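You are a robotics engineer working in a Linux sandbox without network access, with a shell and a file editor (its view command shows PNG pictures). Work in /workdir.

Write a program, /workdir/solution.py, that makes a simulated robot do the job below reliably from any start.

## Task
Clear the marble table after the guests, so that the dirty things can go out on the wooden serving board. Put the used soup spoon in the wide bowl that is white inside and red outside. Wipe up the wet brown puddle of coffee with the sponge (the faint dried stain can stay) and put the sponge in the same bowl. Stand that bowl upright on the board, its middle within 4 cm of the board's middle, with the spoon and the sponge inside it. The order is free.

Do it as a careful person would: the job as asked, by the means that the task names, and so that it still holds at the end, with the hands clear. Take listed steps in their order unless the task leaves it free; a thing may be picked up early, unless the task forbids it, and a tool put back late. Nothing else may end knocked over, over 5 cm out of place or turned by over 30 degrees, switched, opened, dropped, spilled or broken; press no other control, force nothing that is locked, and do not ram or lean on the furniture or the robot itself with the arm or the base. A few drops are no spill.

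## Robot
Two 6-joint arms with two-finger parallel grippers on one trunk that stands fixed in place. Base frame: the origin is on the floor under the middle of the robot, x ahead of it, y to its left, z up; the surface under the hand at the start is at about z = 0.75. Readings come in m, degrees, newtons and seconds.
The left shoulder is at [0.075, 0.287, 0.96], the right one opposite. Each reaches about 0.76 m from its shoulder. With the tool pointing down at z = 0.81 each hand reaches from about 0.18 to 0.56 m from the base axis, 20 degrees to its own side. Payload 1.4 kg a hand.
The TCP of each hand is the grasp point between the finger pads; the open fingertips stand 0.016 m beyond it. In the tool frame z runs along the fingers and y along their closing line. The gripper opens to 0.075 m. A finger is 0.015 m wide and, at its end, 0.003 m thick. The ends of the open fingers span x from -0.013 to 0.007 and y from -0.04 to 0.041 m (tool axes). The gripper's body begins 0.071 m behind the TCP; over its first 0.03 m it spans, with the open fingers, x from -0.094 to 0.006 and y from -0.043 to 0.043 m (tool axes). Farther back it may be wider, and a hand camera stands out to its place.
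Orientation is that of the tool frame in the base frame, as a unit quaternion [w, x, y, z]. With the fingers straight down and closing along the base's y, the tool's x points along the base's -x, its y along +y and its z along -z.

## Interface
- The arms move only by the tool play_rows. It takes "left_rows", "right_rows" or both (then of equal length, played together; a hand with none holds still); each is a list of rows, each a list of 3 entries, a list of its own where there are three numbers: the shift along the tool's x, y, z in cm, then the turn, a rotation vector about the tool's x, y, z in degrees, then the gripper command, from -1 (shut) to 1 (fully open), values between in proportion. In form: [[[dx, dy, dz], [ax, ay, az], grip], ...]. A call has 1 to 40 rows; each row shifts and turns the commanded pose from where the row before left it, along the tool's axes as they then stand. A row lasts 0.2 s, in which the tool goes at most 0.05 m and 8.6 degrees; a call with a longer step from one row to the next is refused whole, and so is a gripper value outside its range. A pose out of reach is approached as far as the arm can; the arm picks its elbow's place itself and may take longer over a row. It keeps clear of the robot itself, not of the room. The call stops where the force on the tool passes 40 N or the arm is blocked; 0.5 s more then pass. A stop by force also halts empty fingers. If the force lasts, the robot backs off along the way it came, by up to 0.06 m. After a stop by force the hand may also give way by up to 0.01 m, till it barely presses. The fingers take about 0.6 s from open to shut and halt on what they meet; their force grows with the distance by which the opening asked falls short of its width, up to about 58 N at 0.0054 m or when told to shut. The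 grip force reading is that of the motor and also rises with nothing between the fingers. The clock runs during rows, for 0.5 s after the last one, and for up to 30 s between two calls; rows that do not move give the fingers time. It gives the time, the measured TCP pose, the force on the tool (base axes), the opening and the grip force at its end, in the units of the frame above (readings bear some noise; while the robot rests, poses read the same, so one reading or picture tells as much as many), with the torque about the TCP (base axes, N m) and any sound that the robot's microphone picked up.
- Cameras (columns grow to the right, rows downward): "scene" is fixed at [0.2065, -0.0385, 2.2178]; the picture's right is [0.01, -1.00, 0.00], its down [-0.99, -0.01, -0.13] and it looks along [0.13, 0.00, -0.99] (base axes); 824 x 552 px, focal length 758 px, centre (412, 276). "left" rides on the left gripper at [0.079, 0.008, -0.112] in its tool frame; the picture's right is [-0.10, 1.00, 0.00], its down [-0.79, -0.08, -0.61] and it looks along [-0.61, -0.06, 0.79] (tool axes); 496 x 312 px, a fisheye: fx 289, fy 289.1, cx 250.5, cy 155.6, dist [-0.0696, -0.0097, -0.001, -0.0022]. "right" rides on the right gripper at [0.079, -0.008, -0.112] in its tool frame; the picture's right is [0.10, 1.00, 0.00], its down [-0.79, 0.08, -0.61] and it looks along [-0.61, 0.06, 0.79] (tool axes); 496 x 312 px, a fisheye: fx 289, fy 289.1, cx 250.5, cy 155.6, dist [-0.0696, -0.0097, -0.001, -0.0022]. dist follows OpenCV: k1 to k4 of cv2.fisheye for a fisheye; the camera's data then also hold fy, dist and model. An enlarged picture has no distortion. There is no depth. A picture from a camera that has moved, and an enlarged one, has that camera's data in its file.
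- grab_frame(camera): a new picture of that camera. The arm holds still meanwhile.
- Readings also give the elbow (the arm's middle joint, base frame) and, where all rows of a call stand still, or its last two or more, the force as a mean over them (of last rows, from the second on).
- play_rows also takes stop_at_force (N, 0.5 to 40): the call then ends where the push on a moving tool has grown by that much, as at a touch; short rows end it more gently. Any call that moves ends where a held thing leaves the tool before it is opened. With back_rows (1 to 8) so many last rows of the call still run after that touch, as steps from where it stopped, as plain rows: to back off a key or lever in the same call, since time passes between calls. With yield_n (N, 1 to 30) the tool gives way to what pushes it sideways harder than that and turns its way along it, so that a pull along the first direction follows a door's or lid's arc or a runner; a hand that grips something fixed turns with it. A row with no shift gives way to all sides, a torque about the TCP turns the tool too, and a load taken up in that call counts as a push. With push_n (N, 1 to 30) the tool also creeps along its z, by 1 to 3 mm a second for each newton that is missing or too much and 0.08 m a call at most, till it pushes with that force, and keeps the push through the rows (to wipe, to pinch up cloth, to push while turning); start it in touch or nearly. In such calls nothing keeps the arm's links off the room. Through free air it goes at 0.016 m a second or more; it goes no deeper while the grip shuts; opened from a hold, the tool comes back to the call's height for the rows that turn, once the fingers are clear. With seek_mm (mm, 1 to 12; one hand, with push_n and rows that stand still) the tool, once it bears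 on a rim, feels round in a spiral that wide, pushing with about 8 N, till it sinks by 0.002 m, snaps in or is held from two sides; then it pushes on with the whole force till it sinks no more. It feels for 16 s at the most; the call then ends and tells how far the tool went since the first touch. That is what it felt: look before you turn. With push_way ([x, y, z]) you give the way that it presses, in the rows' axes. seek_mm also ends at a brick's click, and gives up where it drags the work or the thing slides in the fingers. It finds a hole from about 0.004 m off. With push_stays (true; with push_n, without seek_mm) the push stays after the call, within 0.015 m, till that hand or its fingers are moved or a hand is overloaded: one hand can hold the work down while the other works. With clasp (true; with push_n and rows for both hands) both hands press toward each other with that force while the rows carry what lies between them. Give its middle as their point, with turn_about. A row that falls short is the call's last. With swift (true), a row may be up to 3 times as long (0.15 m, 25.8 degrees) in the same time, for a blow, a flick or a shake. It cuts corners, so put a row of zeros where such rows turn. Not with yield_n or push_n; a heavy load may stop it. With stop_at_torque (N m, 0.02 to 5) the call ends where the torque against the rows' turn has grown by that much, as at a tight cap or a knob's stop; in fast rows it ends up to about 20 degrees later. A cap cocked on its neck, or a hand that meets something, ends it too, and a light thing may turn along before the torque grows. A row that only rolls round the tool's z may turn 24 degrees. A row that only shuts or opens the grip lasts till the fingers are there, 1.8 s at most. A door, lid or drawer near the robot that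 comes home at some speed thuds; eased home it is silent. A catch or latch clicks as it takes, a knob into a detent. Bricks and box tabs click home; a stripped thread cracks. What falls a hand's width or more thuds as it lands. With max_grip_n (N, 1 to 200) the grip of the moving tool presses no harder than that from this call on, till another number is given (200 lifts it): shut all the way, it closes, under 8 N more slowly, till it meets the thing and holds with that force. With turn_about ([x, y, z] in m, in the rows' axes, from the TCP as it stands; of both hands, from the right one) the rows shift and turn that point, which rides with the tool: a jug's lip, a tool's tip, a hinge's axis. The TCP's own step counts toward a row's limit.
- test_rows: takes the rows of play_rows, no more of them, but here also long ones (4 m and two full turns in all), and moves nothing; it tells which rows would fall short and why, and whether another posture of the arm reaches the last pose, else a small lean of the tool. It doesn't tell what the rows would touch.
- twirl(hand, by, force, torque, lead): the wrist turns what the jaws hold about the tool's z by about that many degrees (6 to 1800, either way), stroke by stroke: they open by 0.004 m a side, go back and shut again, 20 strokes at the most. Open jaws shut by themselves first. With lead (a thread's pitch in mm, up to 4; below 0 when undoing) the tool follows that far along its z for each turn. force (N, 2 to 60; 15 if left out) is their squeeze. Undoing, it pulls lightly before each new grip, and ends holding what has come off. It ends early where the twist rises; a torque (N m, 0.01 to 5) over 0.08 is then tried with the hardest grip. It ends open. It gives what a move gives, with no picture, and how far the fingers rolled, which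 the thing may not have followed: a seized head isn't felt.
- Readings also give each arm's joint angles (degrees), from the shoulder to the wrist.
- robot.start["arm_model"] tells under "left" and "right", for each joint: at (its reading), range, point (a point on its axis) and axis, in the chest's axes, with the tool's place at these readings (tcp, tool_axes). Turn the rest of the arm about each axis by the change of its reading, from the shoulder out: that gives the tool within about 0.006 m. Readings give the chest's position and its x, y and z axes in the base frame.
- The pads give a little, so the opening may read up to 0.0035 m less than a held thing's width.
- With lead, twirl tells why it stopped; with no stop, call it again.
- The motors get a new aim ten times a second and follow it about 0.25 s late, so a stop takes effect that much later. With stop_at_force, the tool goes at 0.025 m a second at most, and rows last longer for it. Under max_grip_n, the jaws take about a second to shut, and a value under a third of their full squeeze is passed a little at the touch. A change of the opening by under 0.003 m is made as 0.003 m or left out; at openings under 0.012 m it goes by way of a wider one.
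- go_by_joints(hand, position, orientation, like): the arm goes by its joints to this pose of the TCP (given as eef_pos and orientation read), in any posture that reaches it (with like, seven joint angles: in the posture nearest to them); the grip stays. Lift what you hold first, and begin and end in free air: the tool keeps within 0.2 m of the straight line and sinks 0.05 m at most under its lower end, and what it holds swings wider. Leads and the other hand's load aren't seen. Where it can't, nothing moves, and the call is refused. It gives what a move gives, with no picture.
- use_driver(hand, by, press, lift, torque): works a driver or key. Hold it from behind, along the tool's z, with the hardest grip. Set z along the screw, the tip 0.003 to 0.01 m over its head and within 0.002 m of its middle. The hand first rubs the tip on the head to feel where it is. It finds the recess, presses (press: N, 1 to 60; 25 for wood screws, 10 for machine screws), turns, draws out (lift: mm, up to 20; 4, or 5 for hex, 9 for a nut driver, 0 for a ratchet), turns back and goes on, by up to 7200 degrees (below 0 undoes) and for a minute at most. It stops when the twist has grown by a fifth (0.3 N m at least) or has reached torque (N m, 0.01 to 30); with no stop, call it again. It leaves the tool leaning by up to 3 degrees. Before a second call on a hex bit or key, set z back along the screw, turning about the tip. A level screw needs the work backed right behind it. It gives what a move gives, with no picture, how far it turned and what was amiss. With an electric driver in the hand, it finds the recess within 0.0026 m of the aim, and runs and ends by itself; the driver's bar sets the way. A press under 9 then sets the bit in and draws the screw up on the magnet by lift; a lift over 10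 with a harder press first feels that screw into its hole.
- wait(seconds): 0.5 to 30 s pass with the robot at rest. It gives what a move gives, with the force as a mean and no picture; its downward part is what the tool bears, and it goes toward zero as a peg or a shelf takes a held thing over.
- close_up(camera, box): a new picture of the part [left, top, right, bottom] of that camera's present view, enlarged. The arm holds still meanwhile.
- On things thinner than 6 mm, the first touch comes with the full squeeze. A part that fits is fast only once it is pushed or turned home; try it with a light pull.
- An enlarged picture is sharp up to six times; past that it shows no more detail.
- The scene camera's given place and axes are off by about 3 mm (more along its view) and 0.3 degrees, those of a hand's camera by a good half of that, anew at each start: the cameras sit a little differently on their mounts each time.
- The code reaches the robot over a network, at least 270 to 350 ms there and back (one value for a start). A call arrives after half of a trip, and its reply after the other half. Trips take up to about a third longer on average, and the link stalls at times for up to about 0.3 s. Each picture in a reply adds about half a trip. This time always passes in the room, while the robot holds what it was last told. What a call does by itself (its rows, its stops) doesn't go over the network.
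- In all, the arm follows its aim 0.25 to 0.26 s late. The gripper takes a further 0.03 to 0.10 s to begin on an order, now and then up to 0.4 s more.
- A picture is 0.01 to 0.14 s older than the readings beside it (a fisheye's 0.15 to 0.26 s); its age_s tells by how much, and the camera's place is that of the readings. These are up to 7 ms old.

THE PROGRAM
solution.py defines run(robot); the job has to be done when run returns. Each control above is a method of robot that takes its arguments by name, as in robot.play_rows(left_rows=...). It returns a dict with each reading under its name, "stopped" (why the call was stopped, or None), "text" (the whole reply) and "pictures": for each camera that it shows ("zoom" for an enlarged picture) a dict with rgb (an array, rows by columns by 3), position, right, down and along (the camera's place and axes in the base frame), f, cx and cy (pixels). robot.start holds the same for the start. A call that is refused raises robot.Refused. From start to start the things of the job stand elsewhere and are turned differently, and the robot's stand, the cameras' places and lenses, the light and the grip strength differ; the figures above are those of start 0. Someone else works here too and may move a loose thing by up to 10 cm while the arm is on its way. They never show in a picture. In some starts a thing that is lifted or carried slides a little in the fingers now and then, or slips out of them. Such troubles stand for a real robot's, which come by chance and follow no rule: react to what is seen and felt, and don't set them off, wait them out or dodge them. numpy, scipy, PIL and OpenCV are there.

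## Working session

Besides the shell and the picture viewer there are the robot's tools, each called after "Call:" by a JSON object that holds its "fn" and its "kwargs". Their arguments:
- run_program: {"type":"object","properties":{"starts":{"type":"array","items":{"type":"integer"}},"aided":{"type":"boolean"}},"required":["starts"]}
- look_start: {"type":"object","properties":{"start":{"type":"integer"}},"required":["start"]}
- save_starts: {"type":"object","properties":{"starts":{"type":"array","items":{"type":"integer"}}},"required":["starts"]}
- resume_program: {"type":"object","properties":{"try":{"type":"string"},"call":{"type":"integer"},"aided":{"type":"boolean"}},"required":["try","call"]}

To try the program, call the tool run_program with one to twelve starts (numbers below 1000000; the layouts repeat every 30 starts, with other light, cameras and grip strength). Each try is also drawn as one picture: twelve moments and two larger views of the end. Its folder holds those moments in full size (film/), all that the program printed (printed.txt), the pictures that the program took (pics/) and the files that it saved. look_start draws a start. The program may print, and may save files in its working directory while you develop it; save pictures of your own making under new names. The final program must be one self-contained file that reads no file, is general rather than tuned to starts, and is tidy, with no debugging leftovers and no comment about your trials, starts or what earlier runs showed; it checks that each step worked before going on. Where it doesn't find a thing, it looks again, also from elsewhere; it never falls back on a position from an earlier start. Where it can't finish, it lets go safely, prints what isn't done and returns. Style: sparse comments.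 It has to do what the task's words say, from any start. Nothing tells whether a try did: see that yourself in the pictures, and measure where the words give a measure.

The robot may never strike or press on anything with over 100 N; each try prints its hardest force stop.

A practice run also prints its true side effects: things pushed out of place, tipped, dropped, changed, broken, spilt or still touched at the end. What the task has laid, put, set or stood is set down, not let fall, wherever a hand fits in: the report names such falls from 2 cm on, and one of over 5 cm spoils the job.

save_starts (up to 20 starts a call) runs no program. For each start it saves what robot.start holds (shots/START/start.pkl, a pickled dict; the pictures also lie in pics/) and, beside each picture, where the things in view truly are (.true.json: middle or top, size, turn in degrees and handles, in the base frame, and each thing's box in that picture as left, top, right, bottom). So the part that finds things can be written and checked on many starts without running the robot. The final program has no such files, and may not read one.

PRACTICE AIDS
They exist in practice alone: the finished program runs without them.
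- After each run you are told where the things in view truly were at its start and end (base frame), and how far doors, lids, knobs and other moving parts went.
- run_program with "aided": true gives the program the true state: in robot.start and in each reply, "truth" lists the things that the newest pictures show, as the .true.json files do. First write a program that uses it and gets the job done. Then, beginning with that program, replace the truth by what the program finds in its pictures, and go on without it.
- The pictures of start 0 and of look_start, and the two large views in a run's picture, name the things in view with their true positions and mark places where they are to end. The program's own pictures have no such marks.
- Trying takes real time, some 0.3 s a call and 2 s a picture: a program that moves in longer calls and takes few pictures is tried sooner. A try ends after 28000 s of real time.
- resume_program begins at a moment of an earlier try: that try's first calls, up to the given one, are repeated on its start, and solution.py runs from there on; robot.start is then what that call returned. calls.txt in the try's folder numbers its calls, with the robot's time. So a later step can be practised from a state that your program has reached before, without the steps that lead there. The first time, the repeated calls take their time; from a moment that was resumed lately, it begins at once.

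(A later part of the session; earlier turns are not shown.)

View /workdir/view/z.png

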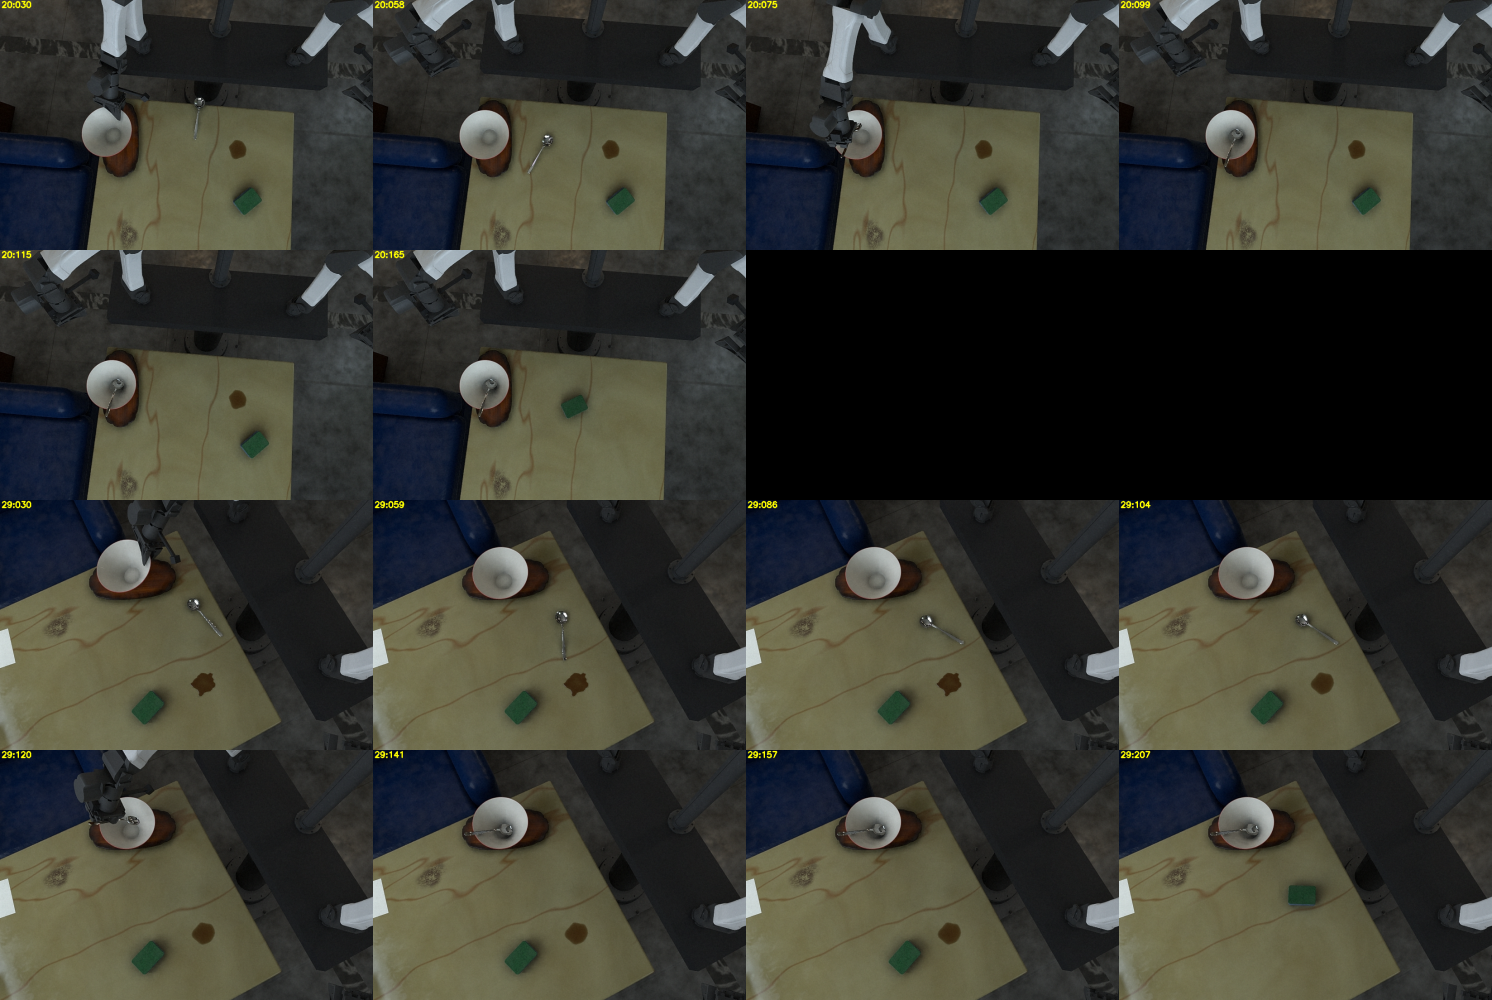

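```bash
cd /workdir && ls -l solution.py && python3 -m py_compile solution.py && echo compiled && wc -l solution.py && grep -nE "open\(|imwrite|imread|pickle|truth|\.save\(" solution.py; sed -n '/^def run(/,$p' solution.py
```

```text
-rw-r--r-- 1 agent agent 55029 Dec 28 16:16 solution.py
compiled
1114 solution.py
def run(robot):
    job = Job(robot)
    tries = dict.fromkeys((job.place_bowl, job.put_spoon, job.wipe, job.put_sponge, job.end_filling), 7)
    upset = False
    for rounds_left in range(36, 0, -1):
        step = None
        try:
            for arm in job.arms.values() if upset else ():
                job.recover(arm)
            upset = False
            job.survey()
            for step in tries if rounds_left > 3 else ():
                if tries[step] > 0 and step():
                    break
            else:
                break
        except (Setback, robot.Refused) as setback:
            print(setback)
            upset = True
        if step:
            tries[step] -= 1
    undone = job.undone()
    print('Not done: ' + '; '.join(undone) if undone else 'All done.')
```

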